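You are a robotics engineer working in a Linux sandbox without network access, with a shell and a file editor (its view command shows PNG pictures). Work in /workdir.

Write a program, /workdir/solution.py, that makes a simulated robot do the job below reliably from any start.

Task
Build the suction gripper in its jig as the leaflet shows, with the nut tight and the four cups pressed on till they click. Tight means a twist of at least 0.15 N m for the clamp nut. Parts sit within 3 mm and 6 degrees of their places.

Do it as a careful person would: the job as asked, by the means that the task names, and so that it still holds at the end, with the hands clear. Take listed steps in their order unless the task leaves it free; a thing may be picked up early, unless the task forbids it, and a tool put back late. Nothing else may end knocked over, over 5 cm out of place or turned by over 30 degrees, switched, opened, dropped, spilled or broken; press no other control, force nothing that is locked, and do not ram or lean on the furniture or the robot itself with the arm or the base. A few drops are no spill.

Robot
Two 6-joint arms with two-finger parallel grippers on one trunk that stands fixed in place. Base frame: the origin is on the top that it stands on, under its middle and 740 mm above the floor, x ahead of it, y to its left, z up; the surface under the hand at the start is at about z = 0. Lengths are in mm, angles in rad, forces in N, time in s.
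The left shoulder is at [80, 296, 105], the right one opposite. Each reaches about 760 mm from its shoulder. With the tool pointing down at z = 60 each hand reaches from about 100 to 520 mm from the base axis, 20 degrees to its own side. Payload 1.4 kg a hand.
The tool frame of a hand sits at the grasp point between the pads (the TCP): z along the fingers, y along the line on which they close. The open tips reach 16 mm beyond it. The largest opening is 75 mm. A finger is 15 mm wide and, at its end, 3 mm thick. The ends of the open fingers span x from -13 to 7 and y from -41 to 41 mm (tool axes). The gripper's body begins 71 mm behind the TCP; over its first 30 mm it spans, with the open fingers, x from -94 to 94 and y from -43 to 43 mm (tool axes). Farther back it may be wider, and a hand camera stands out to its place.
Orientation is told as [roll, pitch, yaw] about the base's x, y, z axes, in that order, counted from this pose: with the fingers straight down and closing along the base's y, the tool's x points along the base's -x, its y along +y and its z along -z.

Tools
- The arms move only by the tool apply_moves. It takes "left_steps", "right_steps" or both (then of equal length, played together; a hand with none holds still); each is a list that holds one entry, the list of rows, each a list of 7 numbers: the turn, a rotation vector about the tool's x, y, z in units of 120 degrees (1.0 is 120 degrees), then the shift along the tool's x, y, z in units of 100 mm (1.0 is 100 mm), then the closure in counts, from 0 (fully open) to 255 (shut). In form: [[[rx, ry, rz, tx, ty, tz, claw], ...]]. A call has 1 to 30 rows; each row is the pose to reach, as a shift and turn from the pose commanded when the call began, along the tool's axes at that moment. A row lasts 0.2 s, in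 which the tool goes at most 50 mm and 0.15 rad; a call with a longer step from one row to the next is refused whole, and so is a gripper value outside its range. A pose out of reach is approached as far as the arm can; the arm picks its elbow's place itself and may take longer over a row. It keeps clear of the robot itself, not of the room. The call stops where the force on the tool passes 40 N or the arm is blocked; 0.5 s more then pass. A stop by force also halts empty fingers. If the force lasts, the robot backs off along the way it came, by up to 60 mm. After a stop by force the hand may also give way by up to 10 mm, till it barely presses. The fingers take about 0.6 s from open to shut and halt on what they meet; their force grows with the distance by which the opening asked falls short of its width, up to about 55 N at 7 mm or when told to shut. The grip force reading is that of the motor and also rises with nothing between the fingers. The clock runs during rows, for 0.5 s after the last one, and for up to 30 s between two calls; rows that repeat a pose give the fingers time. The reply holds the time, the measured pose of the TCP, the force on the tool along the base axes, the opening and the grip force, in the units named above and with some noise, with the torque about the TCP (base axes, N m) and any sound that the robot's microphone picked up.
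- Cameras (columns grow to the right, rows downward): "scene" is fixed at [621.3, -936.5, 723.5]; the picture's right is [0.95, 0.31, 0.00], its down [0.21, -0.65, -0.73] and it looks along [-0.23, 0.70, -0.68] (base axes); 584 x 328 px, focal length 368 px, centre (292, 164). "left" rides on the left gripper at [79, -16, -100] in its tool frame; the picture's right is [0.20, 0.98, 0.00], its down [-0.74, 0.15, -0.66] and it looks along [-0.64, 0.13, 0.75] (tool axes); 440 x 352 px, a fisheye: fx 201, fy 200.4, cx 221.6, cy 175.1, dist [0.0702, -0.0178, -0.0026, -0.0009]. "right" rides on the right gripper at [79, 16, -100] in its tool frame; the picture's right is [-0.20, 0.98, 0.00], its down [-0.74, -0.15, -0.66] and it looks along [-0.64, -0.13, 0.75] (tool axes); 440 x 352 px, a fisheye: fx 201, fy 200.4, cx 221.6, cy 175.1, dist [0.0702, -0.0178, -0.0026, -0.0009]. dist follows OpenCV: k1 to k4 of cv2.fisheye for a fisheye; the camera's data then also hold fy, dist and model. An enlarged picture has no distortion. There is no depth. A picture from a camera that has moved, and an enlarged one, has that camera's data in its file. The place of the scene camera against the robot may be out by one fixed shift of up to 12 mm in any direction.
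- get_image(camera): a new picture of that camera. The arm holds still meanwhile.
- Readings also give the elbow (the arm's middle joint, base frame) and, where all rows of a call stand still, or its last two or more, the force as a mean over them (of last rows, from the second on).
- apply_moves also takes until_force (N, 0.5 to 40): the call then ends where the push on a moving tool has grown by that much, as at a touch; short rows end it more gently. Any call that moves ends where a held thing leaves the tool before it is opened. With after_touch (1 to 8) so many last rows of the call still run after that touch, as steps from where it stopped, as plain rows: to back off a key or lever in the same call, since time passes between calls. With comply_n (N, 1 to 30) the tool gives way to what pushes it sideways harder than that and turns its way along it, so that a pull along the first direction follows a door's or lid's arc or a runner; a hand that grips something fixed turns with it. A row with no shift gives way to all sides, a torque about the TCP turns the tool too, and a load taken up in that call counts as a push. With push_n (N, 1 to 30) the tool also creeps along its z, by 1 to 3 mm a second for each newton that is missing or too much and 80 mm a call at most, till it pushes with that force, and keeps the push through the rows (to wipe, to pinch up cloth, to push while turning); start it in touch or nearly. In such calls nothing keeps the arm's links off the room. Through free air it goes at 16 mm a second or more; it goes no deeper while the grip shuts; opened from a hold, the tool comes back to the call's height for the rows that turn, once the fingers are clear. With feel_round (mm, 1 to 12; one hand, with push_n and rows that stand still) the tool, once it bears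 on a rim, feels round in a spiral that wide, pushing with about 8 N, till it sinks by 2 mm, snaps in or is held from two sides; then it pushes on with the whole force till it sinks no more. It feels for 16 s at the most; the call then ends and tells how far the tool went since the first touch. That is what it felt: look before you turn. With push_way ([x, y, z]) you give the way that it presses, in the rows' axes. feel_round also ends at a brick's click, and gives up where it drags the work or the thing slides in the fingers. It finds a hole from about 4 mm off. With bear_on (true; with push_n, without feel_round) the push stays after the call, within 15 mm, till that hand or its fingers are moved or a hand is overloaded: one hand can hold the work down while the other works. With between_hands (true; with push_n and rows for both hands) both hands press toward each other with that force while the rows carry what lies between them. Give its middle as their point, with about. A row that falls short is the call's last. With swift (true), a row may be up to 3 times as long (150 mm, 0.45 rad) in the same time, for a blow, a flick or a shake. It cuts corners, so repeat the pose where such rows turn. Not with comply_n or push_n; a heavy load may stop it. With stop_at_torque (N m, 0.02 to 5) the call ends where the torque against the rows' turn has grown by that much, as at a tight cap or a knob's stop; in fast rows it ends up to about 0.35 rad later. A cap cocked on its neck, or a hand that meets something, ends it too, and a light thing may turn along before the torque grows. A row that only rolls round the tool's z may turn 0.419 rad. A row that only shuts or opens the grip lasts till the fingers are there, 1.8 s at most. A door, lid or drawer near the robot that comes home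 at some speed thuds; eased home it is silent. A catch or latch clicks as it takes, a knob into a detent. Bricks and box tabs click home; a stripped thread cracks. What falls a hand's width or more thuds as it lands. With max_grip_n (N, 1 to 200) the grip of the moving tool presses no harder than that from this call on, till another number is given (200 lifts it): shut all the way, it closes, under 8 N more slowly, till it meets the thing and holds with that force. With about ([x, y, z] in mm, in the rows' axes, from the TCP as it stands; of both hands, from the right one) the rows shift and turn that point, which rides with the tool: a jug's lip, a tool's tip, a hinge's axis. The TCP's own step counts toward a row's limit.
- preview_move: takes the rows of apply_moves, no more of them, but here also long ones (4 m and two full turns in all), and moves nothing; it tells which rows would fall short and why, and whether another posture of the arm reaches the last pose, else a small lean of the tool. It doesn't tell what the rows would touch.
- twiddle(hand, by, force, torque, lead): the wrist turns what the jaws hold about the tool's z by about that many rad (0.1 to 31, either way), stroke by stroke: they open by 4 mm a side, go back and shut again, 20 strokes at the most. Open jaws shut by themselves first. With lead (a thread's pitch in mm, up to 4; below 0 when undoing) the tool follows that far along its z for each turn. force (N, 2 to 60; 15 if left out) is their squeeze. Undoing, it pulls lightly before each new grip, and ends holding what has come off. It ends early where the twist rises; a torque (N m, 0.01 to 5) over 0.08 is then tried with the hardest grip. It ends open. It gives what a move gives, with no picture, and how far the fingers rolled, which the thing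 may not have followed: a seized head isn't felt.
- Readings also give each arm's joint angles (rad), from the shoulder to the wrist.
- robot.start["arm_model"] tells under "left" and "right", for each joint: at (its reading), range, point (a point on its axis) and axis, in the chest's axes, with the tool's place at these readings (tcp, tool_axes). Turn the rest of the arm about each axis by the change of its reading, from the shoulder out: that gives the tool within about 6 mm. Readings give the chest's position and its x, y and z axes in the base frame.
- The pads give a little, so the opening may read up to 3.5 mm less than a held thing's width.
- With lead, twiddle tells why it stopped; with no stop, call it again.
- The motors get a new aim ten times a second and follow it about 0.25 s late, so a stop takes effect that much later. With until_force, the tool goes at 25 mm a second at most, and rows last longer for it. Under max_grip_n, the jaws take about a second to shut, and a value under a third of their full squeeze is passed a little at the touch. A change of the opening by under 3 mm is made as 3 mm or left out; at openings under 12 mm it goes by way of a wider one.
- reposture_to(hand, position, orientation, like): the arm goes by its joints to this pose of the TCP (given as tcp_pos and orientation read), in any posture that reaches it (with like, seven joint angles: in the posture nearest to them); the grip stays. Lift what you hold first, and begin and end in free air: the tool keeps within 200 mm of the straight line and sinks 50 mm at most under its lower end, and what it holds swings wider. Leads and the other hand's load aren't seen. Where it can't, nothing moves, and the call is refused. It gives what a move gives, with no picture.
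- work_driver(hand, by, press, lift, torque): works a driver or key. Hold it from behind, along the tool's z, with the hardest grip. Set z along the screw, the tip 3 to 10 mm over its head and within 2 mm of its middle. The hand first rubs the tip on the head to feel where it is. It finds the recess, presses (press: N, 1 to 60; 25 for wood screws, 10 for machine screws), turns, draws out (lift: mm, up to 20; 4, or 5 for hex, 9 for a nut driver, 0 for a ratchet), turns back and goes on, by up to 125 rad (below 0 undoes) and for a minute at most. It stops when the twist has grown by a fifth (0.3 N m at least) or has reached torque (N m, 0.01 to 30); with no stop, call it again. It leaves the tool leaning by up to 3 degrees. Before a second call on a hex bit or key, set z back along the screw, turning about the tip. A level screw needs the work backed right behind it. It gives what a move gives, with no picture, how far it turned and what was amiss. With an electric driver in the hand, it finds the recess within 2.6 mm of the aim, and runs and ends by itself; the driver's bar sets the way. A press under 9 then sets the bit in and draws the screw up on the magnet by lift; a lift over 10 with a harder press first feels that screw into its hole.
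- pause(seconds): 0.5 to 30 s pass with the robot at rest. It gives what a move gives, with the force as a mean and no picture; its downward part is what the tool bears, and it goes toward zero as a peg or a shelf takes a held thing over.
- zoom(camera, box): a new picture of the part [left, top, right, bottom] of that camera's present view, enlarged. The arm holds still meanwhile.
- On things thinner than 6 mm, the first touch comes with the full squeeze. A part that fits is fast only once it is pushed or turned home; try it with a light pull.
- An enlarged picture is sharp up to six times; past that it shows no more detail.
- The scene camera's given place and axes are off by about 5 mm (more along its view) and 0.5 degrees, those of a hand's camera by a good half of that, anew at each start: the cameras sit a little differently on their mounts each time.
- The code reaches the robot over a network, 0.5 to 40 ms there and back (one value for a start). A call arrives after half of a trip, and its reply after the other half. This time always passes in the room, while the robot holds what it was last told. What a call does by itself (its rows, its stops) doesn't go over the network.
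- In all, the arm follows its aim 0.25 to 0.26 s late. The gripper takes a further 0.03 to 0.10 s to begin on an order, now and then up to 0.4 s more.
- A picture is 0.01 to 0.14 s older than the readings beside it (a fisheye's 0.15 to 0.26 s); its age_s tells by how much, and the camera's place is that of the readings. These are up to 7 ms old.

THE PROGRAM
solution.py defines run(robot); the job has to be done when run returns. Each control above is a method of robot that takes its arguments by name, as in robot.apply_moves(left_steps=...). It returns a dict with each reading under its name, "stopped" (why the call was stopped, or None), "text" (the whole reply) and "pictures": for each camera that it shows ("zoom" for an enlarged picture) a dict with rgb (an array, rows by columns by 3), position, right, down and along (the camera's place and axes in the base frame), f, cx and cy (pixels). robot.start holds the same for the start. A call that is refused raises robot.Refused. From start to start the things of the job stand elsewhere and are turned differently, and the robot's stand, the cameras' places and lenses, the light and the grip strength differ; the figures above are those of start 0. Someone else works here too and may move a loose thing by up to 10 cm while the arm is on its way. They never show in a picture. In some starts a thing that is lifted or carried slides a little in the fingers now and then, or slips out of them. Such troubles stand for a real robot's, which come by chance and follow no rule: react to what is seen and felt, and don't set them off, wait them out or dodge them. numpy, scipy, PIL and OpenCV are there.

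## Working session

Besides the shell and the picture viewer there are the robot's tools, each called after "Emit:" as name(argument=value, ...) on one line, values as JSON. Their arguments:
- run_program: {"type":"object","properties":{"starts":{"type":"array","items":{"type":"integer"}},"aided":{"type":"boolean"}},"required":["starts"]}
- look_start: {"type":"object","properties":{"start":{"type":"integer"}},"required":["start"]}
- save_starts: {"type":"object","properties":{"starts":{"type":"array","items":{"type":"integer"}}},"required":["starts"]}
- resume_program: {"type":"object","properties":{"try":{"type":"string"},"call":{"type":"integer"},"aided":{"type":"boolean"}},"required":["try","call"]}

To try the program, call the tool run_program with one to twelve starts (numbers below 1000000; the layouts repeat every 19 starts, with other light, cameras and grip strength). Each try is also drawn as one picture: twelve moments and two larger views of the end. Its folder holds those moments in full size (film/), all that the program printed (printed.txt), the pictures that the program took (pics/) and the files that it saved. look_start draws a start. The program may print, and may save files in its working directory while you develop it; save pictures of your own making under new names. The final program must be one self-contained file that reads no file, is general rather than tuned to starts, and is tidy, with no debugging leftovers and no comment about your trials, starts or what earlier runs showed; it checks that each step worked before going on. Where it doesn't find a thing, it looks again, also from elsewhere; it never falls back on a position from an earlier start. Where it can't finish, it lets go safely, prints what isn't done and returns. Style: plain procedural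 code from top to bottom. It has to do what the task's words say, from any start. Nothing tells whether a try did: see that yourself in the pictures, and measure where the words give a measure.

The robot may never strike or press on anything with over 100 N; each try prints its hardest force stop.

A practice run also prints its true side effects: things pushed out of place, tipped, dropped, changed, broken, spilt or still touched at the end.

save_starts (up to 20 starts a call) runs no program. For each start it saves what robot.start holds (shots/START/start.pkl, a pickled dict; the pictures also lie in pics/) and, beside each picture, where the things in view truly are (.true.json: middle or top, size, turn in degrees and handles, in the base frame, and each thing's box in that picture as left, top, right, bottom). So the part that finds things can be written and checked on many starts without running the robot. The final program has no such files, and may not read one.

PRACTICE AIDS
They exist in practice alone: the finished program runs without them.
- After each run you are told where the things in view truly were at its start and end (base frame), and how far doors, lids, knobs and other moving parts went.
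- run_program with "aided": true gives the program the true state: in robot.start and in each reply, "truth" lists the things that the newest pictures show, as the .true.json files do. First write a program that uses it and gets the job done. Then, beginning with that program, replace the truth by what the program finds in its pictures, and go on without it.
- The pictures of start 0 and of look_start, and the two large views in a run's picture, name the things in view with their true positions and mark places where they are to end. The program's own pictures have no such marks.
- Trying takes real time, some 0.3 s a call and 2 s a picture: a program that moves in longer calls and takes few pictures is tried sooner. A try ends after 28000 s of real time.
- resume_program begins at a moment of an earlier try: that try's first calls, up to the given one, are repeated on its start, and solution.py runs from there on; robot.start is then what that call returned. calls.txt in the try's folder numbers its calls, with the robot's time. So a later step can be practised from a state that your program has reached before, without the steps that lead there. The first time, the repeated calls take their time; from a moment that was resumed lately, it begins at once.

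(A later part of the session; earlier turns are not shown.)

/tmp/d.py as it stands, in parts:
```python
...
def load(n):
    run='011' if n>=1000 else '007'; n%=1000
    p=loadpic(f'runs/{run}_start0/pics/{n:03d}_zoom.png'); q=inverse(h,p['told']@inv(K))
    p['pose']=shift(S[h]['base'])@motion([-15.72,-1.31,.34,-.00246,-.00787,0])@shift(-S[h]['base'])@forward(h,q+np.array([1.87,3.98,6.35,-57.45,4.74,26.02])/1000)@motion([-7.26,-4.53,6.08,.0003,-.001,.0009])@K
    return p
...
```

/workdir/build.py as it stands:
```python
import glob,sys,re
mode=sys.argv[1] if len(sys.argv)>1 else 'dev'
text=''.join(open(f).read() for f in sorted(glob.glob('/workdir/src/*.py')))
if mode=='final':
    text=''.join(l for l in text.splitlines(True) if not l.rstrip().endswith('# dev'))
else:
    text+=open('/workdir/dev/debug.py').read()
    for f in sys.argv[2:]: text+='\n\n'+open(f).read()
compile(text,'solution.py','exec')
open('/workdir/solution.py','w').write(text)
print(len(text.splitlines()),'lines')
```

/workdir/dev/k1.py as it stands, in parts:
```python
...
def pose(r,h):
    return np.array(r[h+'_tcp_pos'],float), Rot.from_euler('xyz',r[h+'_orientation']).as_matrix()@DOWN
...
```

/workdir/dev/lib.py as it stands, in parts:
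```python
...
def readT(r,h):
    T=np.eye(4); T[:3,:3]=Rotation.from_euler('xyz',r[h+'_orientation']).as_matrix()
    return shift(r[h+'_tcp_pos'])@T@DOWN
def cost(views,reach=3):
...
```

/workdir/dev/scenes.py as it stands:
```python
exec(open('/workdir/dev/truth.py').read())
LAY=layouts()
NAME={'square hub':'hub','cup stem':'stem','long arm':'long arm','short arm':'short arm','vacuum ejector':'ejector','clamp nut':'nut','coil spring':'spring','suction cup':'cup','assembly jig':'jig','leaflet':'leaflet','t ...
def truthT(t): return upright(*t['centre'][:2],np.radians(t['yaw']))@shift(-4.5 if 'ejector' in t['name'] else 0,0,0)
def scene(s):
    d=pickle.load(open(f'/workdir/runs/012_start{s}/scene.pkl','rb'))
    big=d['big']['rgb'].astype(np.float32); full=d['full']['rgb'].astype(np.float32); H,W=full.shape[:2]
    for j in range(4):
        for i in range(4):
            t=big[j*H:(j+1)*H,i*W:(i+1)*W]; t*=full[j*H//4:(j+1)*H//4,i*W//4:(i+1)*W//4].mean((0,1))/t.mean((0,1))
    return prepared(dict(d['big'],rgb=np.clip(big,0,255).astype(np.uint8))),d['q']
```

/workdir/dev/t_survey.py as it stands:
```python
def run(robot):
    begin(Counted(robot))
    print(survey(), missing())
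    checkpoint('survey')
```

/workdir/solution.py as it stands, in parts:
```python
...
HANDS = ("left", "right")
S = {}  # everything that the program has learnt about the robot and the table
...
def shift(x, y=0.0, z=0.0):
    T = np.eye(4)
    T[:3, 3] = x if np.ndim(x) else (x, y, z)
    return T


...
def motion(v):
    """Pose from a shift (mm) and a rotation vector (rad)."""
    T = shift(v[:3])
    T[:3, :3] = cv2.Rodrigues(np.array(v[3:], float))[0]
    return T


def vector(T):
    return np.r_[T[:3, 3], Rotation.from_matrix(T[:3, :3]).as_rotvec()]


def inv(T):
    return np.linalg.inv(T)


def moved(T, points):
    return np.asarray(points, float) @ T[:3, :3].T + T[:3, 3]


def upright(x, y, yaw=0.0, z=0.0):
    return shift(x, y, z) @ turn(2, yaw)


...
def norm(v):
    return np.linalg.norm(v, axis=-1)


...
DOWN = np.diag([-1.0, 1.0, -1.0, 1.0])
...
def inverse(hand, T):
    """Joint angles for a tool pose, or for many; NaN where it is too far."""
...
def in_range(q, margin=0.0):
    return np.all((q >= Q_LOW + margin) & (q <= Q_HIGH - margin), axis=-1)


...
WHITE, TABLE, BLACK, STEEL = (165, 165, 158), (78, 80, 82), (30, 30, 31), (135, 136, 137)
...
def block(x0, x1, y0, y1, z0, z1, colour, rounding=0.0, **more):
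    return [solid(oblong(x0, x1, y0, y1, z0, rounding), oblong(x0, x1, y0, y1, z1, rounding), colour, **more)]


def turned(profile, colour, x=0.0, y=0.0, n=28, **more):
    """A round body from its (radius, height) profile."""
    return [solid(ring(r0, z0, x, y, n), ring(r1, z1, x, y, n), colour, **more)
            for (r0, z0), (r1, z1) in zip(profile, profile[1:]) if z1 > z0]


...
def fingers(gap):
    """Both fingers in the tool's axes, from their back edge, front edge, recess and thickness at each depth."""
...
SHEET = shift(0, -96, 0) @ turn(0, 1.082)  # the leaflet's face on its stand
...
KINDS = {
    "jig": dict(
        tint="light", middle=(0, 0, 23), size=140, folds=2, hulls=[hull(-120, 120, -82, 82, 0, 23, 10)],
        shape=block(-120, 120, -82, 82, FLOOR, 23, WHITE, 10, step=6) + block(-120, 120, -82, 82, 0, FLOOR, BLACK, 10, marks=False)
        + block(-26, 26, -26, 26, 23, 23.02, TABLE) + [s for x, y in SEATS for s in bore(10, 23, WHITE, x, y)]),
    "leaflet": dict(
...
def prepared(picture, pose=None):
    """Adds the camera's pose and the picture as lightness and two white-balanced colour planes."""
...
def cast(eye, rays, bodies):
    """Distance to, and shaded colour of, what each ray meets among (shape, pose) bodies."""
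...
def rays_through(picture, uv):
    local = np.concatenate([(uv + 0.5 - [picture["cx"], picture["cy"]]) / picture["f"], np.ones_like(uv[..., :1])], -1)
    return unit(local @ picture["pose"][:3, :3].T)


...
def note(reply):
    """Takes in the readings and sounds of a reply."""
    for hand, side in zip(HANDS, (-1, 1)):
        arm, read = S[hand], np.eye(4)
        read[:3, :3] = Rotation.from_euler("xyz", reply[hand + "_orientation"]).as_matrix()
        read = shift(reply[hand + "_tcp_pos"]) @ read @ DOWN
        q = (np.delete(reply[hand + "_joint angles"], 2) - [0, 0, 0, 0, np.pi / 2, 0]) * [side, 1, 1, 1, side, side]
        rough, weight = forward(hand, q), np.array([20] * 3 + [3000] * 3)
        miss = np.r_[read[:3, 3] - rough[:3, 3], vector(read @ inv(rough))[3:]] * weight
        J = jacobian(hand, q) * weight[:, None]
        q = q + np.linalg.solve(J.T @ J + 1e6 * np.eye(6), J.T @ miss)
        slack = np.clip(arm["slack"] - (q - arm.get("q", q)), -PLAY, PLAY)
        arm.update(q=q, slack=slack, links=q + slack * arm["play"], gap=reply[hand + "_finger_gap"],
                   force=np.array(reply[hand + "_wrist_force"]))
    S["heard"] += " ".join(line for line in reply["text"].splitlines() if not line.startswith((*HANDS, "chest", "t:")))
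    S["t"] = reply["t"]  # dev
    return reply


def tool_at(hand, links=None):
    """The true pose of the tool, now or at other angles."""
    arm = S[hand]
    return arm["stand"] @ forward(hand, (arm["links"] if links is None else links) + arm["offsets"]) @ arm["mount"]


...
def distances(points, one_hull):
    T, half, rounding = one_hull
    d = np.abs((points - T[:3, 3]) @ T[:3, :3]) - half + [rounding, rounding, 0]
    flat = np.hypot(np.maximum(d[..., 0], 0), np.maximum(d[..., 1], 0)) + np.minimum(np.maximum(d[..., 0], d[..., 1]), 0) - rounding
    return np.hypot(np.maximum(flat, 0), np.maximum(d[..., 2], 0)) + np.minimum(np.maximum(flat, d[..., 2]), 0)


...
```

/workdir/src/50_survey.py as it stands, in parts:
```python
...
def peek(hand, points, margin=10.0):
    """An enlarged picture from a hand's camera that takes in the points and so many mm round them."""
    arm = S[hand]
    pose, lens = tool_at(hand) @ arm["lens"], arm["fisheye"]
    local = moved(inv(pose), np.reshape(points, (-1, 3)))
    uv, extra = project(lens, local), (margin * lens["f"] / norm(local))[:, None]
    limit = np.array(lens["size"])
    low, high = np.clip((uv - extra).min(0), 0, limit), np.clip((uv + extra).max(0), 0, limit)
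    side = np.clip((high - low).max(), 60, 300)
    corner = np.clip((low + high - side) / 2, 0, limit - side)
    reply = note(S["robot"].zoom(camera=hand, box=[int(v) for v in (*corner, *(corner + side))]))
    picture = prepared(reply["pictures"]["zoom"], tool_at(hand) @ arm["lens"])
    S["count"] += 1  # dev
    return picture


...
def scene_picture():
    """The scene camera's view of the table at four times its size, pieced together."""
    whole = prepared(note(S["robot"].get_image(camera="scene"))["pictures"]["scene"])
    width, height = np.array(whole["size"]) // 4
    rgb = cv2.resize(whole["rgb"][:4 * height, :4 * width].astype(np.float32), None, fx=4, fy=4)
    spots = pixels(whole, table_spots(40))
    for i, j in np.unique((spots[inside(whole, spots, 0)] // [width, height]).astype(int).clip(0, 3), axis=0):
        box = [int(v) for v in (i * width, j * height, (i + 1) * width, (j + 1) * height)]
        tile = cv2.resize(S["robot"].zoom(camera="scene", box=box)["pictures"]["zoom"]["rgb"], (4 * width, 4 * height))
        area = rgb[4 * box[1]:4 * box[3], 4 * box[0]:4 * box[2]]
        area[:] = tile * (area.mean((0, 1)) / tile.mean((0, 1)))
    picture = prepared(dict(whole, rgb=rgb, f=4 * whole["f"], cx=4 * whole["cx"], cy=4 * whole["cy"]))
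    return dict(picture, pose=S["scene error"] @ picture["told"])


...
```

```bash
cd /workdir; wc -l src/*; python3 -c "import pyflakes" ; python3 - <<'E'
s=open('/workdir/src/50_survey.py').read()
s=s.replace('prepared(note(S["robot"].get_image(camera="scene"))["pictures"]["scene"])','prepared(S["robot"].get_image(camera="scene")["pictures"]["scene"])')
s=s.replace('''    reply = note(S["robot"].zoom(camera=hand, box=[int(v) for v in (*corner, *(corner + side))]))
    picture = prepared(reply["pictures"]["zoom"], tool_at(hand) @ arm["lens"])
    S["count"] += 1  # dev
    return picture''','''    reply = S["robot"].zoom(camera=hand, box=[int(v) for v in (*corner, *(corner + side))])
    return prepared(reply["pictures"]["zoom"], pose)''')
open('/workdir/src/50_survey.py','w').write(s)
E
cat > dev/mock.py <<'E'
# kinematic stand-in for catching programming errors offline: python3 dev/mock.py LAYOUT
import sys,os,pickle,json,glob
os.makedirs('/tmp/mock',exist_ok=True); os.chdir('/tmp/mock'); os.system('rm -f /tmp/mock/*')
exec(compile(open('/workdir/solution.py').read(),'/workdir/solution.py','exec'))
exec(open('/workdir/dev/scenes.py').read())
class Mock:
    class Refused(Exception): pass
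    def __init__(m,s):
        m.start=pickle.load(open(f'/workdir/shots/{s}/start.pkl','rb')); m.t=0; m.T={}; m.gap={h:75 for h in HANDS}; m.K={}; m.held={}
        m.world=[[k,T] for k,T in pickle.load(open('/workdir/dev/worlds.pkl','rb'))[s%19]]
        for h in HANDS:
            T=np.eye(4); T[:3,:3]=Rotation.from_euler('xyz',m.start[h+'_orientation']).as_matrix(); m.T[h]=shift(m.start[h+'_tcp_pos'])@T@DOWN
            m.K[h]=inv(m.T[h])@prepared(m.start['pictures'][h])['told']
    def reply(m):
        r=dict(stopped=None,text='',t=m.t)
        for h,side in zip(HANDS,(-1,1)):
            q=inverse(h,m.T[h]); assert in_range(q,-0.07),q
            r.update({h+'_tcp_pos':m.T[h][:3,3],h+'_orientation':Rotation.from_matrix((m.T[h]@DOWN)[:3,:3]).as_euler('xyz'),h+'_finger_gap':round(m.gap[h]),h+'_wrist_force':[0,0,0],
              h+'_joint angles':np.insert(q*[side,1,1,1,side,side]+[0,0,0,0,np.pi/2,0],2,0),h+'_grasp_force':0,h+'_ft_torque':[0,0,0]})
        return r
    def reposture_to(m,**k): return m.reply()
    def pause(m,**k): return m.reply()
    def twiddle(m,**k): return dict(m.reply(),text='the twist rose')
    def apply_moves(m,**k):
        for h in HANDS:
            if h+'_steps' in k:
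                rows=np.array(k[h+'_steps'][0]); assert len(rows)<=30
                P=[np.eye(4)]+[motion(np.r_[r[3:6]*100,r[:3]*np.radians(120)]) for r in rows]
                for a,b in zip(P,P[1:]): v=vector(inv(a)@b); assert norm(v[:3])<=50 and norm(v[3:])<=.15,v
                m.T[h]=m.T[h]@P[-1]; m.t+=.2*len(rows)+.5; gap=75*(1-rows[-1][6]/255)
                if h in m.held:
                    w,G,width=m.held[h]; w[1]=m.T[h]@G
                    if gap>width+2: del m.held[h]
                    else: gap=width
                elif gap<m.gap[h]:
                    for w in m.world:
                        if w[0] in GRIPS and gap<GRIPS[w[0]]['width'] and any(distances(moved(m.T[h],[[0,0,8]]),(w[1]@T,a,b))[0]<1 for T,a,b in KINDS[w[0]]['hulls']):
                            gap=GRIPS[w[0]]['width']; m.held[h]=(w,inv(m.T[h])@w[1],gap)
                m.gap[h]=gap
        return m.reply()
    def render(m,p,pose,size):
        p=dict(p,position=pose[:3,3],right=pose[:3,0],down=pose[:3,1],along=pose[:3,2],pose=pose)
        uv=np.stack(np.meshgrid(np.arange(size[0]),np.arange(size[1])),-1).astype(float)
        B=[(KINDS[k]['shape'],T) for k,T in m.world]+[(fingers(m.gap[h]),m.T[h]) for h in HANDS]
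        for k,T in m.world:
            if k=='leaflet': B.append(([s for i in range(-4,5) for j in range(6) for s in block(i*44-12,i*44+12,15+j*46,45+j*46,0,.1,BLACK,frame=SHEET)],T))
            if k=='spring': B.append((sum([turned([(7.9,z),(7.9,z+2)],BLACK,n=12) for z in range(3,22,4)],[]),T))
        rays=rays_through(p,uv).reshape(-1,3); c=cast(pose[:3,3],rays,B)[1]
        p['rgb']=cv2.GaussianBlur(c.reshape(size[1],size[0],3),(0,0),.6).astype(np.uint8); del p['pose']; return p
    def get_image(m,camera):
        p=m.start['pictures'][camera]; return dict(pictures={camera:m.render(p,prepared(p)['told'],(584,328))})
    def zoom(m,camera,box):
        p=m.start['pictures'][camera]; l,t,r,b=box
        if camera=='scene':
            k=584/(r-l); return dict(pictures=dict(zoom=m.render(dict(f=p['f']*k,cx=(p['cx']-l)*k,cy=(p['cy']-t)*k),prepared(p)['told'],(584,328))))
        xy=(np.array([[l,(t+b)/2],[r,(t+b)/2],[(l+r)/2,t],[(l+r)/2,b]])-[p['cx'],p['cy']])/p['f']; a=norm(xy)[:,None]; xy=xy/a*np.tan(np.minimum(a/(1+.06*a*a),1.1))
        f=440/np.ptp(xy,axis=0).max(); c=220-f*(xy.min(0)+xy.max(0))/2
        return dict(pictures=dict(zoom=m.render(dict(f=f,cx=c[0],cy=c[1]),m.T[camera]@m.K[camera],(440,440))))
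GRIPS=globals().get('GRIPS',{})
run(Mock(int(sys.argv[1])))
E
python3 - <<'E'
exec(open('/workdir/dev/lib.py').read()); exec(open('dev/scenes.py').read())
W={}
for s in range(19):
    w=[(NAME[t['name']],truthT(t)) for t in LAY[s]]
    W[s]=w
for s in (7,2):
    have=[k for k,_ in W[s]]
    if 'leaflet' not in have: W[s].append(('leaflet',upright(550,34,np.radians(-48))))
    if 'jig' not in have: W[s].append(('jig',upright(364,-202,np.radians(-45))))
    W[s].append(('tray',upright(740,-330)))
    for xy in [(120,-80),(250,-380)][:4-have.count('spring')]: W[s].append(('spring',upright(*xy)))
pickle.dump(W,open('dev/worlds.pkl','wb'))
E
python3 build.py dev dev/t_survey.py; time python3 dev/mock.py 7; cut -c1-200 /tmp/mock/log.txt | head -70
```

```text
  133 src/10_base.py
   58 src/20_shapes.py
   86 src/25_kinds.py
  155 src/30_vision.py
  147 src/35_find.py
  272 src/40_arm.py
  319 src/50_survey.py
 1170 total
1203 lines
None []
   0    0 #2 add mast [0. 0. 0.] 0.0
  17    9 #20 jig [(np.float64(1.0), np.float32(0.6682701)), (np.float64(0.0771513353115727), np.float32(0.25866652))]
  17    9 #20 add jig [ 364.04 -202.      0.  ] 134.98729134601956
  20    9 #20 leaflet 1.3387256860733032 [1.34 1.34 1.34 1.34 1.34 1.34 1.34 1.34 1.34 1.34 0.42 0.4  0.32 0.31 0.29]
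  20    9 #20 add leaflet [549.98  34.     0.  ] -48.000794052524924
  21    9 #20 add tray [ 741.35 -331.03    0.  ] 0.0
  22    9 #20 stock scene stem [(1.0, 0.95, 351, 83), (0.99, 0.92, 213, 73), (0.98, 0.93, 83, 20), (0.65, 0.89, 183, -180)]
  22    9 #20 add stem [351.08  83.15   0.  ] 2.581629714486413e-06
  22    9 #20 add stem [212.99  73.16   0.  ] 4.619026622155355e-06
  22    9 #20 add stem [82.97 20.16  0.  ] -5.83087013524684e-06
  22    9 #20 add stem [ 182.99 -179.97    0.  ] -7.907855490690819e-06
  23    9 #20 stock scene long arm [(1.0, 0.91, 347, 30)]
  23    9 #20 add long arm [347.02  30.02   0.  ] 136.00114739977045
  24    9 #20 stock scene short arm [(1.0, 0.71, 583, -200)]
  24    9 #20 add short arm [ 583.03 -199.99    0.  ] 66.0000720277997
  24    9 #20 stock scene nut [(1.0, 0.91, 501, -444)]
  24    9 #20 add nut [ 501.29 -444.13    0.  ] 5.078983614633591e-07
  25    9 #20 stock scene cup [(1.0, 0.93, 415, -405), (1.0, 0.95, 553, -286), (1.0, 0.92, 610, -370), (0.99, 0.93, 461, -89)]
  25    9 #20 add cup [ 415.   -405.03    0.  ] 5.754035364079671e-07
  25    9 #20 add cup [ 553.17 -286.01    0.  ] 3.662276517897126e-06
  25    9 #20 add cup [ 610.   -370.01    0.  ] -8.528509902309887e-08
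  25    9 #20 add cup [460.86 -89.05   0.  ] 1.2979408883666575e-06
  26    9 #20 stock scene hub [(1.0, 0.48, 265, 3), (0.16, 0.34, 504, -376), (0.11, 0.3, 435, -323)]
  26    9 #20 add hub [264.98   2.98   0.  ] 42.01756412699808
  28    9 #20 stock scene ejector [(0.75, 1.0, 466, -360)]
  28    9 #20 add ejector [ 466.47 -360.49    0.  ] 144.97167766691592
  28    9 #20 stock scene spring [(1.0, 0.37, 72, 132), (1.0, 0.37, 199, 152), (0.36, 0.29, 120, -79), (0.1, 0.29, 250, -383), (0.0, 0.37, 493, -381)]
  28    9 #20 add spring [ 71.93 132.26   0.  ] 4.175948082403642e-08
  28    9 #20 add spring [198.92 152.27   0.  ] -5.054972545020471e-08
  29    9 #20 views 223
  30   16 #23 sight jig left 1.0 394 308 [ 0.48 -1.   -0.53  0.11 -1.79  1.14]
  30   16 #23 left errors [-1.08 -0.07 -0.47 -1.06 -0.74  0.34] [1. 1. 1. 1. 1. 1.] [-0.23 -0.18 -0.02  0.01 -0.03 -0.12 -0.05 -0.04  0.01 -0.03 -0.    0.02] rms 0.0005644768365583833
  32   18 #25 sight jig left 0.99 329 253 [ 0.47  1.76 -0.21 -2.04  0.04 -2.23]
  32   18 #25 left errors [-0.99  2.34  7.03 -8.39  2.7  -1.25] [0.79 1.   1.   1.   1.06 1.02] [ 0.48  0.33  0.22  0.14 -1.37 -0.11  0.06  1.88 -1.18 -2.61  1.46  1.2 ] rms 0.07533389291657916
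  34   22 #27 sight jig left 1.0 443 337 [-1.48  0.59  1.83  6.51  2.8   1.17]
  34   22 #27 left errors [  0.08  -4.05  17.88 -13.3   -2.7    0.31] [0.61 0.99 1.   0.98 1.01 0.98] [-0.31 -0.96  0.42 -1.15 -1.11  0.01  0.38  1.84 -0.77 -0.31 -2.21 -2.02] rms 0.206584941851515
  35   24 #29 sight jig left 1.0 452 368 [ 1.65  0.02 -1.88 -1.53 -1.98  0.25]
  35   24 #29 left errors [-0.98  1.71  2.62 -4.65 -2.33 -0.95] [0.35 1.09 0.92 0.65 0.96 1.  ] [-0.26  1.5   1.46 -1.27 -0.86 -0.11  0.04 -0.53  1.21  0.64 -1.32 -1.21] rms 0.23821136156389272
  37   30 #31 sight jig left 1.0 364 364 [-0.69  0.29  1.45  1.05  3.96 -2.1 ]
  37   30 #31 left errors [ 0.19 -1.58  9.46 -8.33 -2.14  0.78] [0.26 0.99 1.08 0.4  0.65 0.95] [-0.54  0.39  2.35 -0.66  1.23  0.02 -0.12 -0.34  0.65 -0.04 -0.55 -0.43] rms 0.25527590736152755
  39   32 #33 sight jig left 1.0 407 365 [-0.55 -1.08  0.17 -1.66  2.09  2.61]
  39   32 #33 left errors [ -0.57  -1.18  12.93 -11.95  -1.39   0.15] [0.16 0.99 0.79 0.48 0.31 0.86] [-0.35  0.82  3.49 -0.65  1.04 -0.06 -0.09 -0.55  0.69  0.2   0.12  0.14] rms 0.2933664723265549
  40   34 #35 sight jig left 1.0 412 356 [ 0.18 -0.1  -0.56 -0.68  0.17 -0.28]
  41   34 #35 left errors [ -0.05  -0.78  12.57 -11.54  -0.89   0.56] [0.11 0.98 0.69 0.48 0.25 0.85] [-0.42  0.65  3.48 -0.87  0.82 -0.01 -0.13 -0.6   0.6   0.15  0.16  0.19] rms 0.2765457148543143
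  41   34 #35 lens left 0.8753424657534247 [0.02 0.01 0.06 0.13 0.23 0.44]
  41   39 #36 views 82
  43   44 #38 sight jig right 1.0 430 247 [-1.14  0.95 -0.12  1.35  0.59 -4.04]
  43   44 #38 right errors [ 1.96 -0.11  0.01 -0.4  -1.82 -1.18] [1. 1. 1. 1. 1. 1.] [-0.    0.12 -0.02  0.02  0.    0.22  0.01 -0.03  0.02 -0.01  0.06  0.  ] rms 0.0004515586361852379
  44   46 #40 sight jig right 1.0 307 245 [ 1.13  0.25 -0.61  0.58 -3.72  1.8 ]
  45   46 #40 right errors [ 3.88  4.15 -5.99  2.67  0.34  1.12] [1.   1.   1.   1.   0.85 1.  ] [ 0.49  0.3  -0.25  1.59 -3.93  0.43 -0.16 -1.38 -0.17  2.3   0.23  0.26] rms 0.12467469265757353
  47   48 #42 sight jig right 1.0 374 329 [-0.45 -1.3   0.54 -1.2   4.22  4.74]
  47   48 #42 right errors [-1.66  2.85 -7.66  6.99 -0.35 -2.71] [0.49 1.05 0.91 0.94 0.76 1.  ] [-1.04  0.8  -0.25  1.57 -3.36 -0.18 -0.64 -1.33  1.63  0.43  0.9   0.85] rms 0.31398754282784264
  49   51 #44 sight jig right 1.0 287 364 [ 0.05  0.32 -0.12  2.16  0.22 -1.63]
  49   51 #44 right errors [-1.81  1.47 -7.    7.22 -0.09 -3.45] [0.43 1.   0.99 0.87 0.73 1.  ] [-0.62  0.92 -0.82  3.06 -2.55 -0.2  -0.27 -0.77  1.33  1.43  0.17  0.09] rms 0.2818837707448235
  52   55 #46 sight jig right 1.0 410 320 [ 1.55  0.36 -0.26 -0.69 -1.19  3.68]
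  52   55 #46 right errors [ -0.03   1.42 -11.39  10.84  -0.25  -0.24] [0.08 1.02 0.91 0.68 0.41 0.9 ] [ 0.36 -0.01 -2.65  0.49 -1.42 -0.    0.05  0.02  0.29  0.11 -0.08 -0.09] rms 0.27560803405618717
  54   58 #48 sight jig right 1.0 365 336 [-0.11 -0.26 -0.   -1.45 -0.15  1.13]
  54   58 #48 right errors [  0.41   2.32 -10.68   9.99  -0.57   0.45] [0.1  1.02 0.91 0.59 0.4  0.86] [ 0.26 -0.15 -1.99  0.23 -1.61  0.05  0.03 -0.27  0.41 -0.23 -0.53 -0.46] rms 0.2673340990572048
  55   60 #50 sight jig right 1.0 388 309 [-0.29  0.16  0.12  2.14  0.2   0.66]
  55   60 #50 right errors [ 0.94  1.95 -9.91  8.72 -0.55  1.19] [0.14 1.   0.92 0.53 0.36 0.77] [ 0.17 -0.32 -1.78 -0.22 -1.31  0.1  -0.08 -0.29  0.35  0.01 -0.26 -0.16] rms 0.27154647334493126
  57   62 #52 sight jig right 1.0 316 363 [-0.25 -0.05  0.32 -1.5   1.36  1.14]
  58   62 #52 right errors [ 0.33  1.75 -8.35  7.8  -0.53  0.59] [0.11 1.03 0.84 0.42 0.31 0.76] [ 0.27 -0.07 -1.75  0.28 -1.27  0.04  0.03 -0.13  0.15 -0.03 -0.52 -0.44] rms 0.2654401958744836
  59   64 #54 sight jig right 1.0 382 352 [ 0.07 -0.2   0.47 -0.27 -1.26  0.4 ]
  59   64 #54 right errors [-0.08 -0.02 -6.18  6.59 -0.12  0.11] [0.08 0.98 0.82 0.41 0.29 0.74] [ 0.38  0.2  -1.77  0.24 -0.54 -0.01  0.01  0.13 -0.    0.03 -0.32 -0.27] rms 0.26614494632502295
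  59   64 #54 lens right 0.8878923766816144 [ 0.02 -0.02  0.04 -0.31 -0.1  -0.41]
  60   69 #56 search right [242.35  14.12   0.  ] ['spring']
  60   69 #56 stock right spring []
  61   71 #58 search right [217.74 226.37   0.  ] ['spring']
  61   71 #58 stock right spring [(0.0, 0.29, 214, 445), (0.0, 0.27, 198, 458)]
  62   73 #60 search right [121.13 -64.41   0.  ] ['spring']Traceback (most recent call last):
  File "<string>", line 1, in <module>
    import pyflakes
ModuleNotFoundError: No module named 'pyflakes'

real	1m6.734s
user	1m10.146s
sys	0m17.615s
```

```bash
cd /workdir && ls && wc -l src/* dev/*
```

```text
build.py
dev
mont.py
pics
runs
shots
solution.py
src
start0
   133 src/10_base.py
    58 src/20_shapes.py
    86 src/25_kinds.py
   155 src/30_vision.py
   147 src/35_find.py
   272 src/40_arm.py
   317 src/50_survey.py
    29 dev/debug.py
    36 dev/k1.py
    28 dev/kin0.py
    46 dev/lib.py
    59 dev/m0.py
    60 dev/mock.py
    12 dev/mont.py
    11 dev/scenes.py
     4 dev/t_survey.py
     9 dev/truth.py
   347 dev/worlds.pkl
  1809 total
```

```bash
cd /workdir && cat src/10_base.py src/20_shapes.py src/25_kinds.py
```

```text
import itertools
import re

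import cv2
import numpy as np
from scipy import ndimage
from scipy.optimize import least_squares
from scipy.spatial.transform import Rotation

HANDS = ("left", "right")
S = {}  # everything that the program has learnt about the robot and the table


# ---------------------------------------------------------------- geometry

def shift(x, y=0.0, z=0.0):
    T = np.eye(4)
    T[:3, 3] = x if np.ndim(x) else (x, y, z)
    return T


def turn(axis, angle):
    """Rotation about axis 0, 1 or 2; angle may be an array."""
    angle = np.asarray(angle, float)
    T = np.zeros(angle.shape + (4, 4))
    i, j = (axis + 1) % 3, (axis + 2) % 3
    T[..., axis, axis] = T[..., 3, 3] = 1
    T[..., i, i] = T[..., j, j] = np.cos(angle)
    T[..., j, i] = np.sin(angle)
    T[..., i, j] = -np.sin(angle)
    return T


def motion(v):
    """Pose from a shift (mm) and a rotation vector (rad)."""
    T = shift(v[:3])
    T[:3, :3] = cv2.Rodrigues(np.array(v[3:], float))[0]
    return T


def vector(T):
    return np.r_[T[:3, 3], Rotation.from_matrix(T[:3, :3]).as_rotvec()]


def inv(T):
    return np.linalg.inv(T)


def moved(T, points):
    return np.asarray(points, float) @ T[:3, :3].T + T[:3, 3]


def upright(x, y, yaw=0.0, z=0.0):
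    return shift(x, y, z) @ turn(2, yaw)


def yaw_of(T):
    return np.arctan2(T[1, 0], T[0, 0])


def lean_of(T):
    return np.arccos(np.clip(T[2, 2], -1, 1))


def wrap(angle, period=2 * np.pi):
    return (angle + period / 2) % period - period / 2


def norm(v):
    return np.linalg.norm(v, axis=-1)


def unit(v):
    return v / (norm(v)[..., None] + 1e-12)


def between(A, B, part):
    """The pose that lies this part of the straight way from A to B."""
    return A @ motion(part * vector(inv(A) @ B))


# -------------------------------------------------------------- kinematics

DOWN = np.diag([-1.0, 1.0, -1.0, 1.0])
AXES = (2, 1, 1, 1, 0, 2)
LINKS = ((20, 0, 0), (0, 0, 264), (-60, 0, 245), (0, 0, 74), (0, 0, 0), (44, 0, 166.2))
Q_LOW = np.array([-2.5, -1.5, 0.45, -1.50, -1.45, -1.99])
Q_HIGH = np.array([2.5, 2.0, 2.95, 1.50, 1.45, 1.99])


def link_frames(hand, q):
    """The frame at the far end of each link; the last one is the tool's."""
    q = np.asarray(q, float)
    T, frames = shift(S[hand]["base"]), []
    for j in range(6):
        T = T @ turn(AXES[j], q[..., j]) @ shift(*LINKS[j])
        frames.append(T)
    return frames


def forward(hand, q):
    return link_frames(hand, q)[-1]


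def inverse(hand, T):
    """Joint angles for a tool pose, or for many; NaN where it is too far."""
    R = T[..., :3, :3]
    wrist = T[..., :3, 3] - R @ np.array(LINKS[5]) - S[hand]["base"]
    swing = np.arctan2(wrist[..., 1], wrist[..., 0])
    M = turn(2, -swing)[..., :3, :3] @ R
    pitch = np.arctan2(M[..., 0, 2], M[..., 2, 2]) % (2 * np.pi)
    r = np.hypot(wrist[..., 0], wrist[..., 1]) - LINKS[0][0] - LINKS[3][2] * np.sin(pitch)
    z = wrist[..., 2] - LINKS[3][2] * np.cos(pitch)
    upper, fore = LINKS[1][2], np.hypot(LINKS[2][0], LINKS[2][2])
    with np.errstate(invalid="ignore"):
        bend = np.arccos((r * r + z * z - upper ** 2 - fore ** 2) / (2 * upper * fore))
    shoulder = np.arctan2(r, z) - np.arctan2(fore * np.sin(bend), upper + fore * np.cos(bend))
    elbow = bend + np.arctan2(-LINKS[2][0], LINKS[2][2])
    return np.stack([swing, shoulder, elbow, pitch - shoulder - elbow,
                     -np.arcsin(np.clip(M[..., 1, 2], -1, 1)),
                     np.arctan2(M[..., 1, 0], M[..., 1, 1])], -1)


def in_range(q, margin=0.0):
    return np.all((q >= Q_LOW + margin) & (q <= Q_HIGH - margin), axis=-1)


def jacobian(hand, q):
    """Shift (mm) and turn (rad) of the TCP in base axes for each rad of a joint."""
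    frames = [shift(S[hand]["base"])] + link_frames(hand, q)
    axes = np.array([frames[j + 1][:3, AXES[j]] for j in range(6)])
    levers = np.array([frames[6][:3, 3] - frames[j][:3, 3] for j in range(6)])
    return np.vstack([np.cross(axes, levers).T, axes.T])


# ------------------------------------------------------------------ shapes
# A shape is a list of convex solids, each with the colour it has in soft light.

WHITE, TABLE, BLACK, STEEL = (165, 165, 158), (78, 80, 82), (30, 30, 31), (135, 136, 137)
BRASS, ORANGE, BLUE, RED = (115, 85, 20), (150, 72, 22), (15, 55, 115), (112, 16, 12)
FINGER, GREEN = (45, 45, 45), (20, 75, 40)


def solid(low, high, colour, frame=np.eye(4), step=2.5, marks=True):
    """The solid between two anticlockwise rings of corners, with points along its edges."""
    low, high = moved(frame, low), moved(frame, high)
    n = len(low)
    nxt = np.roll(np.arange(n), -1)
    sides = unit(np.cross(high[nxt] - low, high - low[nxt]))
    caps = [unit(np.cross(ring - ring.mean(0), ring[nxt] - ring.mean(0)).sum(0)) for ring in (low, high)]
    normals = np.vstack([sides, -caps[0], caps[1]])
    corners = np.vstack([low, high])
    edges = []
    for i in range(n if marks else 0):
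        for a, b, face in ((low[i], low[nxt[i]], n), (high[i], high[nxt[i]], n + 1), (low[i], high[i], (i - 1) % n)):
            count = max(1, round(norm(b - a) / step))
            edges += [np.r_[a + (b - a) * (k + 0.5) / count, unit(b - a), normals[i], normals[face]]
                      for k in range(count)]
    middle = (corners.min(0) + corners.max(0)) / 2
    return dict(normals=normals, offsets=(corners @ normals.T).max(0), corners=corners, middle=middle,
                radius=norm(corners - middle).max(), colour=np.array(colour, float),
                edges=np.array(edges).reshape(-1, 12))


def ring(radius, z, x=0.0, y=0.0, n=28):
    a = (np.arange(n) + 0.5) * 2 * np.pi / n
    return np.c_[x + radius * np.cos(a), y + radius * np.sin(a), np.full(n, float(z))]


def oblong(x0, x1, y0, y1, z, rounding=0.0):
    points = []
    for k, (x, y) in enumerate(((x1, y1), (x0, y1), (x0, y0), (x1, y0))):
        centre = np.array([x, y]) - rounding * np.sign([x - (x0 + x1) / 2, y - (y0 + y1) / 2])
        for a in (k + np.linspace(0, 1, 4 if rounding else 1)) * np.pi / 2:
            points.append([*(centre + rounding * np.array([np.cos(a), np.sin(a)])), z])
    return np.array(points)


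def block(x0, x1, y0, y1, z0, z1, colour, rounding=0.0, **more):
    return [solid(oblong(x0, x1, y0, y1, z0, rounding), oblong(x0, x1, y0, y1, z1, rounding), colour, **more)]


def turned(profile, colour, x=0.0, y=0.0, n=28, **more):
    """A round body from its (radius, height) profile."""
    return [solid(ring(r0, z0, x, y, n), ring(r1, z1, x, y, n), colour, **more)
            for (r0, z0), (r1, z1) in zip(profile, profile[1:]) if z1 > z0]


def bore(radius, z, colour, x=0.0, y=0.0, shade=0.4):
    """The mouth of a hole, as a dark disc."""
    return turned([(radius, z), (radius, z + 0.02)], shade * np.array(colour), x, y, n=20)


def across(profile, colour, z, n=20):
    """A round body that lies along x at height z."""
    return turned(profile, colour, n=n, frame=shift(0, 0, z) @ turn(1, np.pi / 2))


def hull(x0, x1, y0, y1, z0, z1, rounding=0.0, frame=np.eye(4)):
    """A box with rounded upright edges, for keeping clear of: its pose, half sizes and rounding."""
    low, high = np.array([x0, y0, z0], float), np.array([x1, y1, z1], float)
    return frame @ shift((low + high) / 2), (high - low) / 2, rounding


def drum(radius, z0, z1, frame=np.eye(4)):
    return hull(-radius, radius, -radius, radius, z0, z1, radius, frame)


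def filled(hulls, margin=0.0):
    """Hulls as a shape that can hide other things."""
    return [s for T, (x, y, z), rounding in hulls
            for s in block(-x - margin, x + margin, -y - margin, y + margin, -z - margin, z + margin, FINGER,
                           0.9 * rounding, frame=T, marks=False)]


def fingers(gap):
    """Both fingers in the tool's axes, from their back edge, front edge, recess and thickness at each depth."""
    shape = []
    for side in (1, -1):
        cuts = [oblong(back, front, *sorted((side * (gap / 2 + recess), side * (gap / 2 + thick))), z)
                for z, back, front, recess, thick in FINGER_CUTS]
        shape += [solid(low, high, FINGER, step=1.5, marks=k < 3) for k, (high, low) in enumerate(zip(cuts, cuts[1:]))]
    return shape + block(-94, 10, -70, 70, -101, -64, FINGER, marks=False)


FINGER_CUTS = ((16, 1, 5.5, 0, 1.5), (13.5, -7, 7, 0, 2), (-12, -28, 7, 0, 6.5), (-42, -45, 7, 1.8, 19), (-64, -58, 7, 2, 30))
SEATS = ((95, 0), (-95, 0), (0, 60), (0, -60))
FLOOR = 11  # height of the bottom of the jig's holes
SHEET = shift(0, -96, 0) @ turn(0, 1.082)  # the leaflet's face on its stand
MAST = shift(0, 0, 85) @ turn(1, -0.3)

# tint: the map in which a kind stands out; middle: a point well inside it; size: its radius seen from above;
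# folds: how often it fits onto itself in one turn (0 for a round thing).
KINDS = {
    "jig": dict(
        tint="light", middle=(0, 0, 23), size=140, folds=2, hulls=[hull(-120, 120, -82, 82, 0, 23, 10)],
        shape=block(-120, 120, -82, 82, FLOOR, 23, WHITE, 10, step=6) + block(-120, 120, -82, 82, 0, FLOOR, BLACK, 10, marks=False)
        + block(-26, 26, -26, 26, 23, 23.02, TABLE) + [s for x, y in SEATS for s in bore(10, 23, WHITE, x, y)]),
    "leaflet": dict(
        tint="busy", middle=(0, -26, 131), size=220, folds=1, hulls=[hull(-210, 210, 0, 300, -120, 0, frame=SHEET)],
        shape=block(-210, 210, 0, 297, -1, 0, WHITE, frame=SHEET, step=8)),
    "tray": dict(
        tint="green", middle=(0, 0, 20), size=65, folds=0, hulls=[drum(72, 0, 32), drum(36, 0, 72)],
        shape=turned([(55, 0), (55, 28)], GREEN)),
    "mast": dict(
        tint="light", middle=(0, 0, 30), size=55, folds=0,
        hulls=[drum(60, 0, 42), drum(45, 0, 110), drum(30, 0, 900, MAST)], shape=turned([(55, 0), (55, 38)], STEEL)),
    "hub": dict(
        tint="light", middle=(0, 0, 22), size=35, folds=4, hulls=[hull(-25, 25, -25, 25, 0, 22), drum(7, 0, 69)],
        shape=block(-25, 25, -25, 25, 0, 22, STEEL) + turned([(7, 22), (7, 58.5), (4, 58.5), (4, 68), (3, 69)], STEEL)),
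    "stem": dict(
        tint="brass", middle=(0, 0, 16), size=9, folds=0, hulls=[drum(9, 0, 22), drum(5, 0, 71)],
        shape=turned([(9, 0), (9, 22), (5, 22), (5, 62.5), (4, 62.5), (4, 69.8), (2.8, 71)], BRASS, step=1.5)),
    "long arm": dict(
        tint="blue", middle=(0, 0, 12), size=110, folds=2, hulls=[hull(-110, 110, -12, 12, 0, 16)],
        shape=block(-110, -12.5, -12, 12, 0, 16, BLUE) + block(12.5, 110, -12, 12, 0, 16, BLUE)
        + block(-12.5, 12.5, -12, 12, 0, 8, BLUE) + bore(7.6, 8, BLUE) + bore(5.6, 16, BLUE, 95) + bore(5.6, 16, BLUE, -95)),
    "short arm": dict(
        tint="red", middle=(0, 0, 12), size=76, folds=2, hulls=[hull(-12, 12, -75, 75, 0, 16), hull(-3, 3, -20, 20, 0, 22)],
        shape=block(-12, 12, -75, -12.5, 0, 16, RED) + block(-12, 12, 12.5, 75, 0, 16, RED)
        + block(-12, 12, -12.5, 12.5, 8, 16, RED) + bore(7.6, 16, RED) + bore(5.6, 16, RED, 0, 60) + bore(5.6, 16, RED, 0, -60)
        + [s for y in (17, -17) for s in turned([(2.5, 16), (2.5, 22)], STEEL, 0, y, n=10, marks=False)]),
    "ejector": dict(
        tint="dark", middle=(0, 0, 14), size=30, folds=1, hulls=[hull(-15, 15, -24, 24, 0, 22), hull(-29, 38, -8, 8, 3, 19)],
        shape=block(-15, 15, -24, 24, 0, 22, BLACK, 3) + across([(7.75, 15), (7.75, 37), (6.75, 38)], WHITE, 11)
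        + across([(5.3, -26), (5.3, -15)], BRASS, 11) + across([(5.5, -29), (5.5, -26)], BLUE, 11)
        + bore(7.3, 22, BLACK) + bore(2.8, 22, BLACK, 0, 17) + bore(2.8, 22, BLACK, 0, -17)),
    "nut": dict(
        tint="brass", middle=(0, 0, 12), size=15, folds=0, hulls=[drum(15, 0, 18)],
        shape=turned([(8.3, 0), (8.3, 5), (14.9, 5), (14.9, 17), (14, 18)], BRASS, step=1.5) + bore(4.4, 18, BRASS)),
    "spring": dict(
        tint="busy", middle=(0, 0, 12), size=8, folds=0, hulls=[drum(8, 0, 24)],
        shape=turned([(7.8, 0.5), (7.8, 23.3)], STEEL, step=1.5) + bore(6, 23.3, STEEL, shade=0.6)),
    "cup": dict(
        tint="orange", middle=(0, 0, 22), size=20, folds=0, hulls=[drum(20, 10, 31), drum(10, 0, 31)],
        shape=turned([(10, 0), (10, 10), (17, 14.6), (17, 15.2), (11.3, 20), (20, 30), (20, 30.8)], ORANGE, step=1.5)),
}
```

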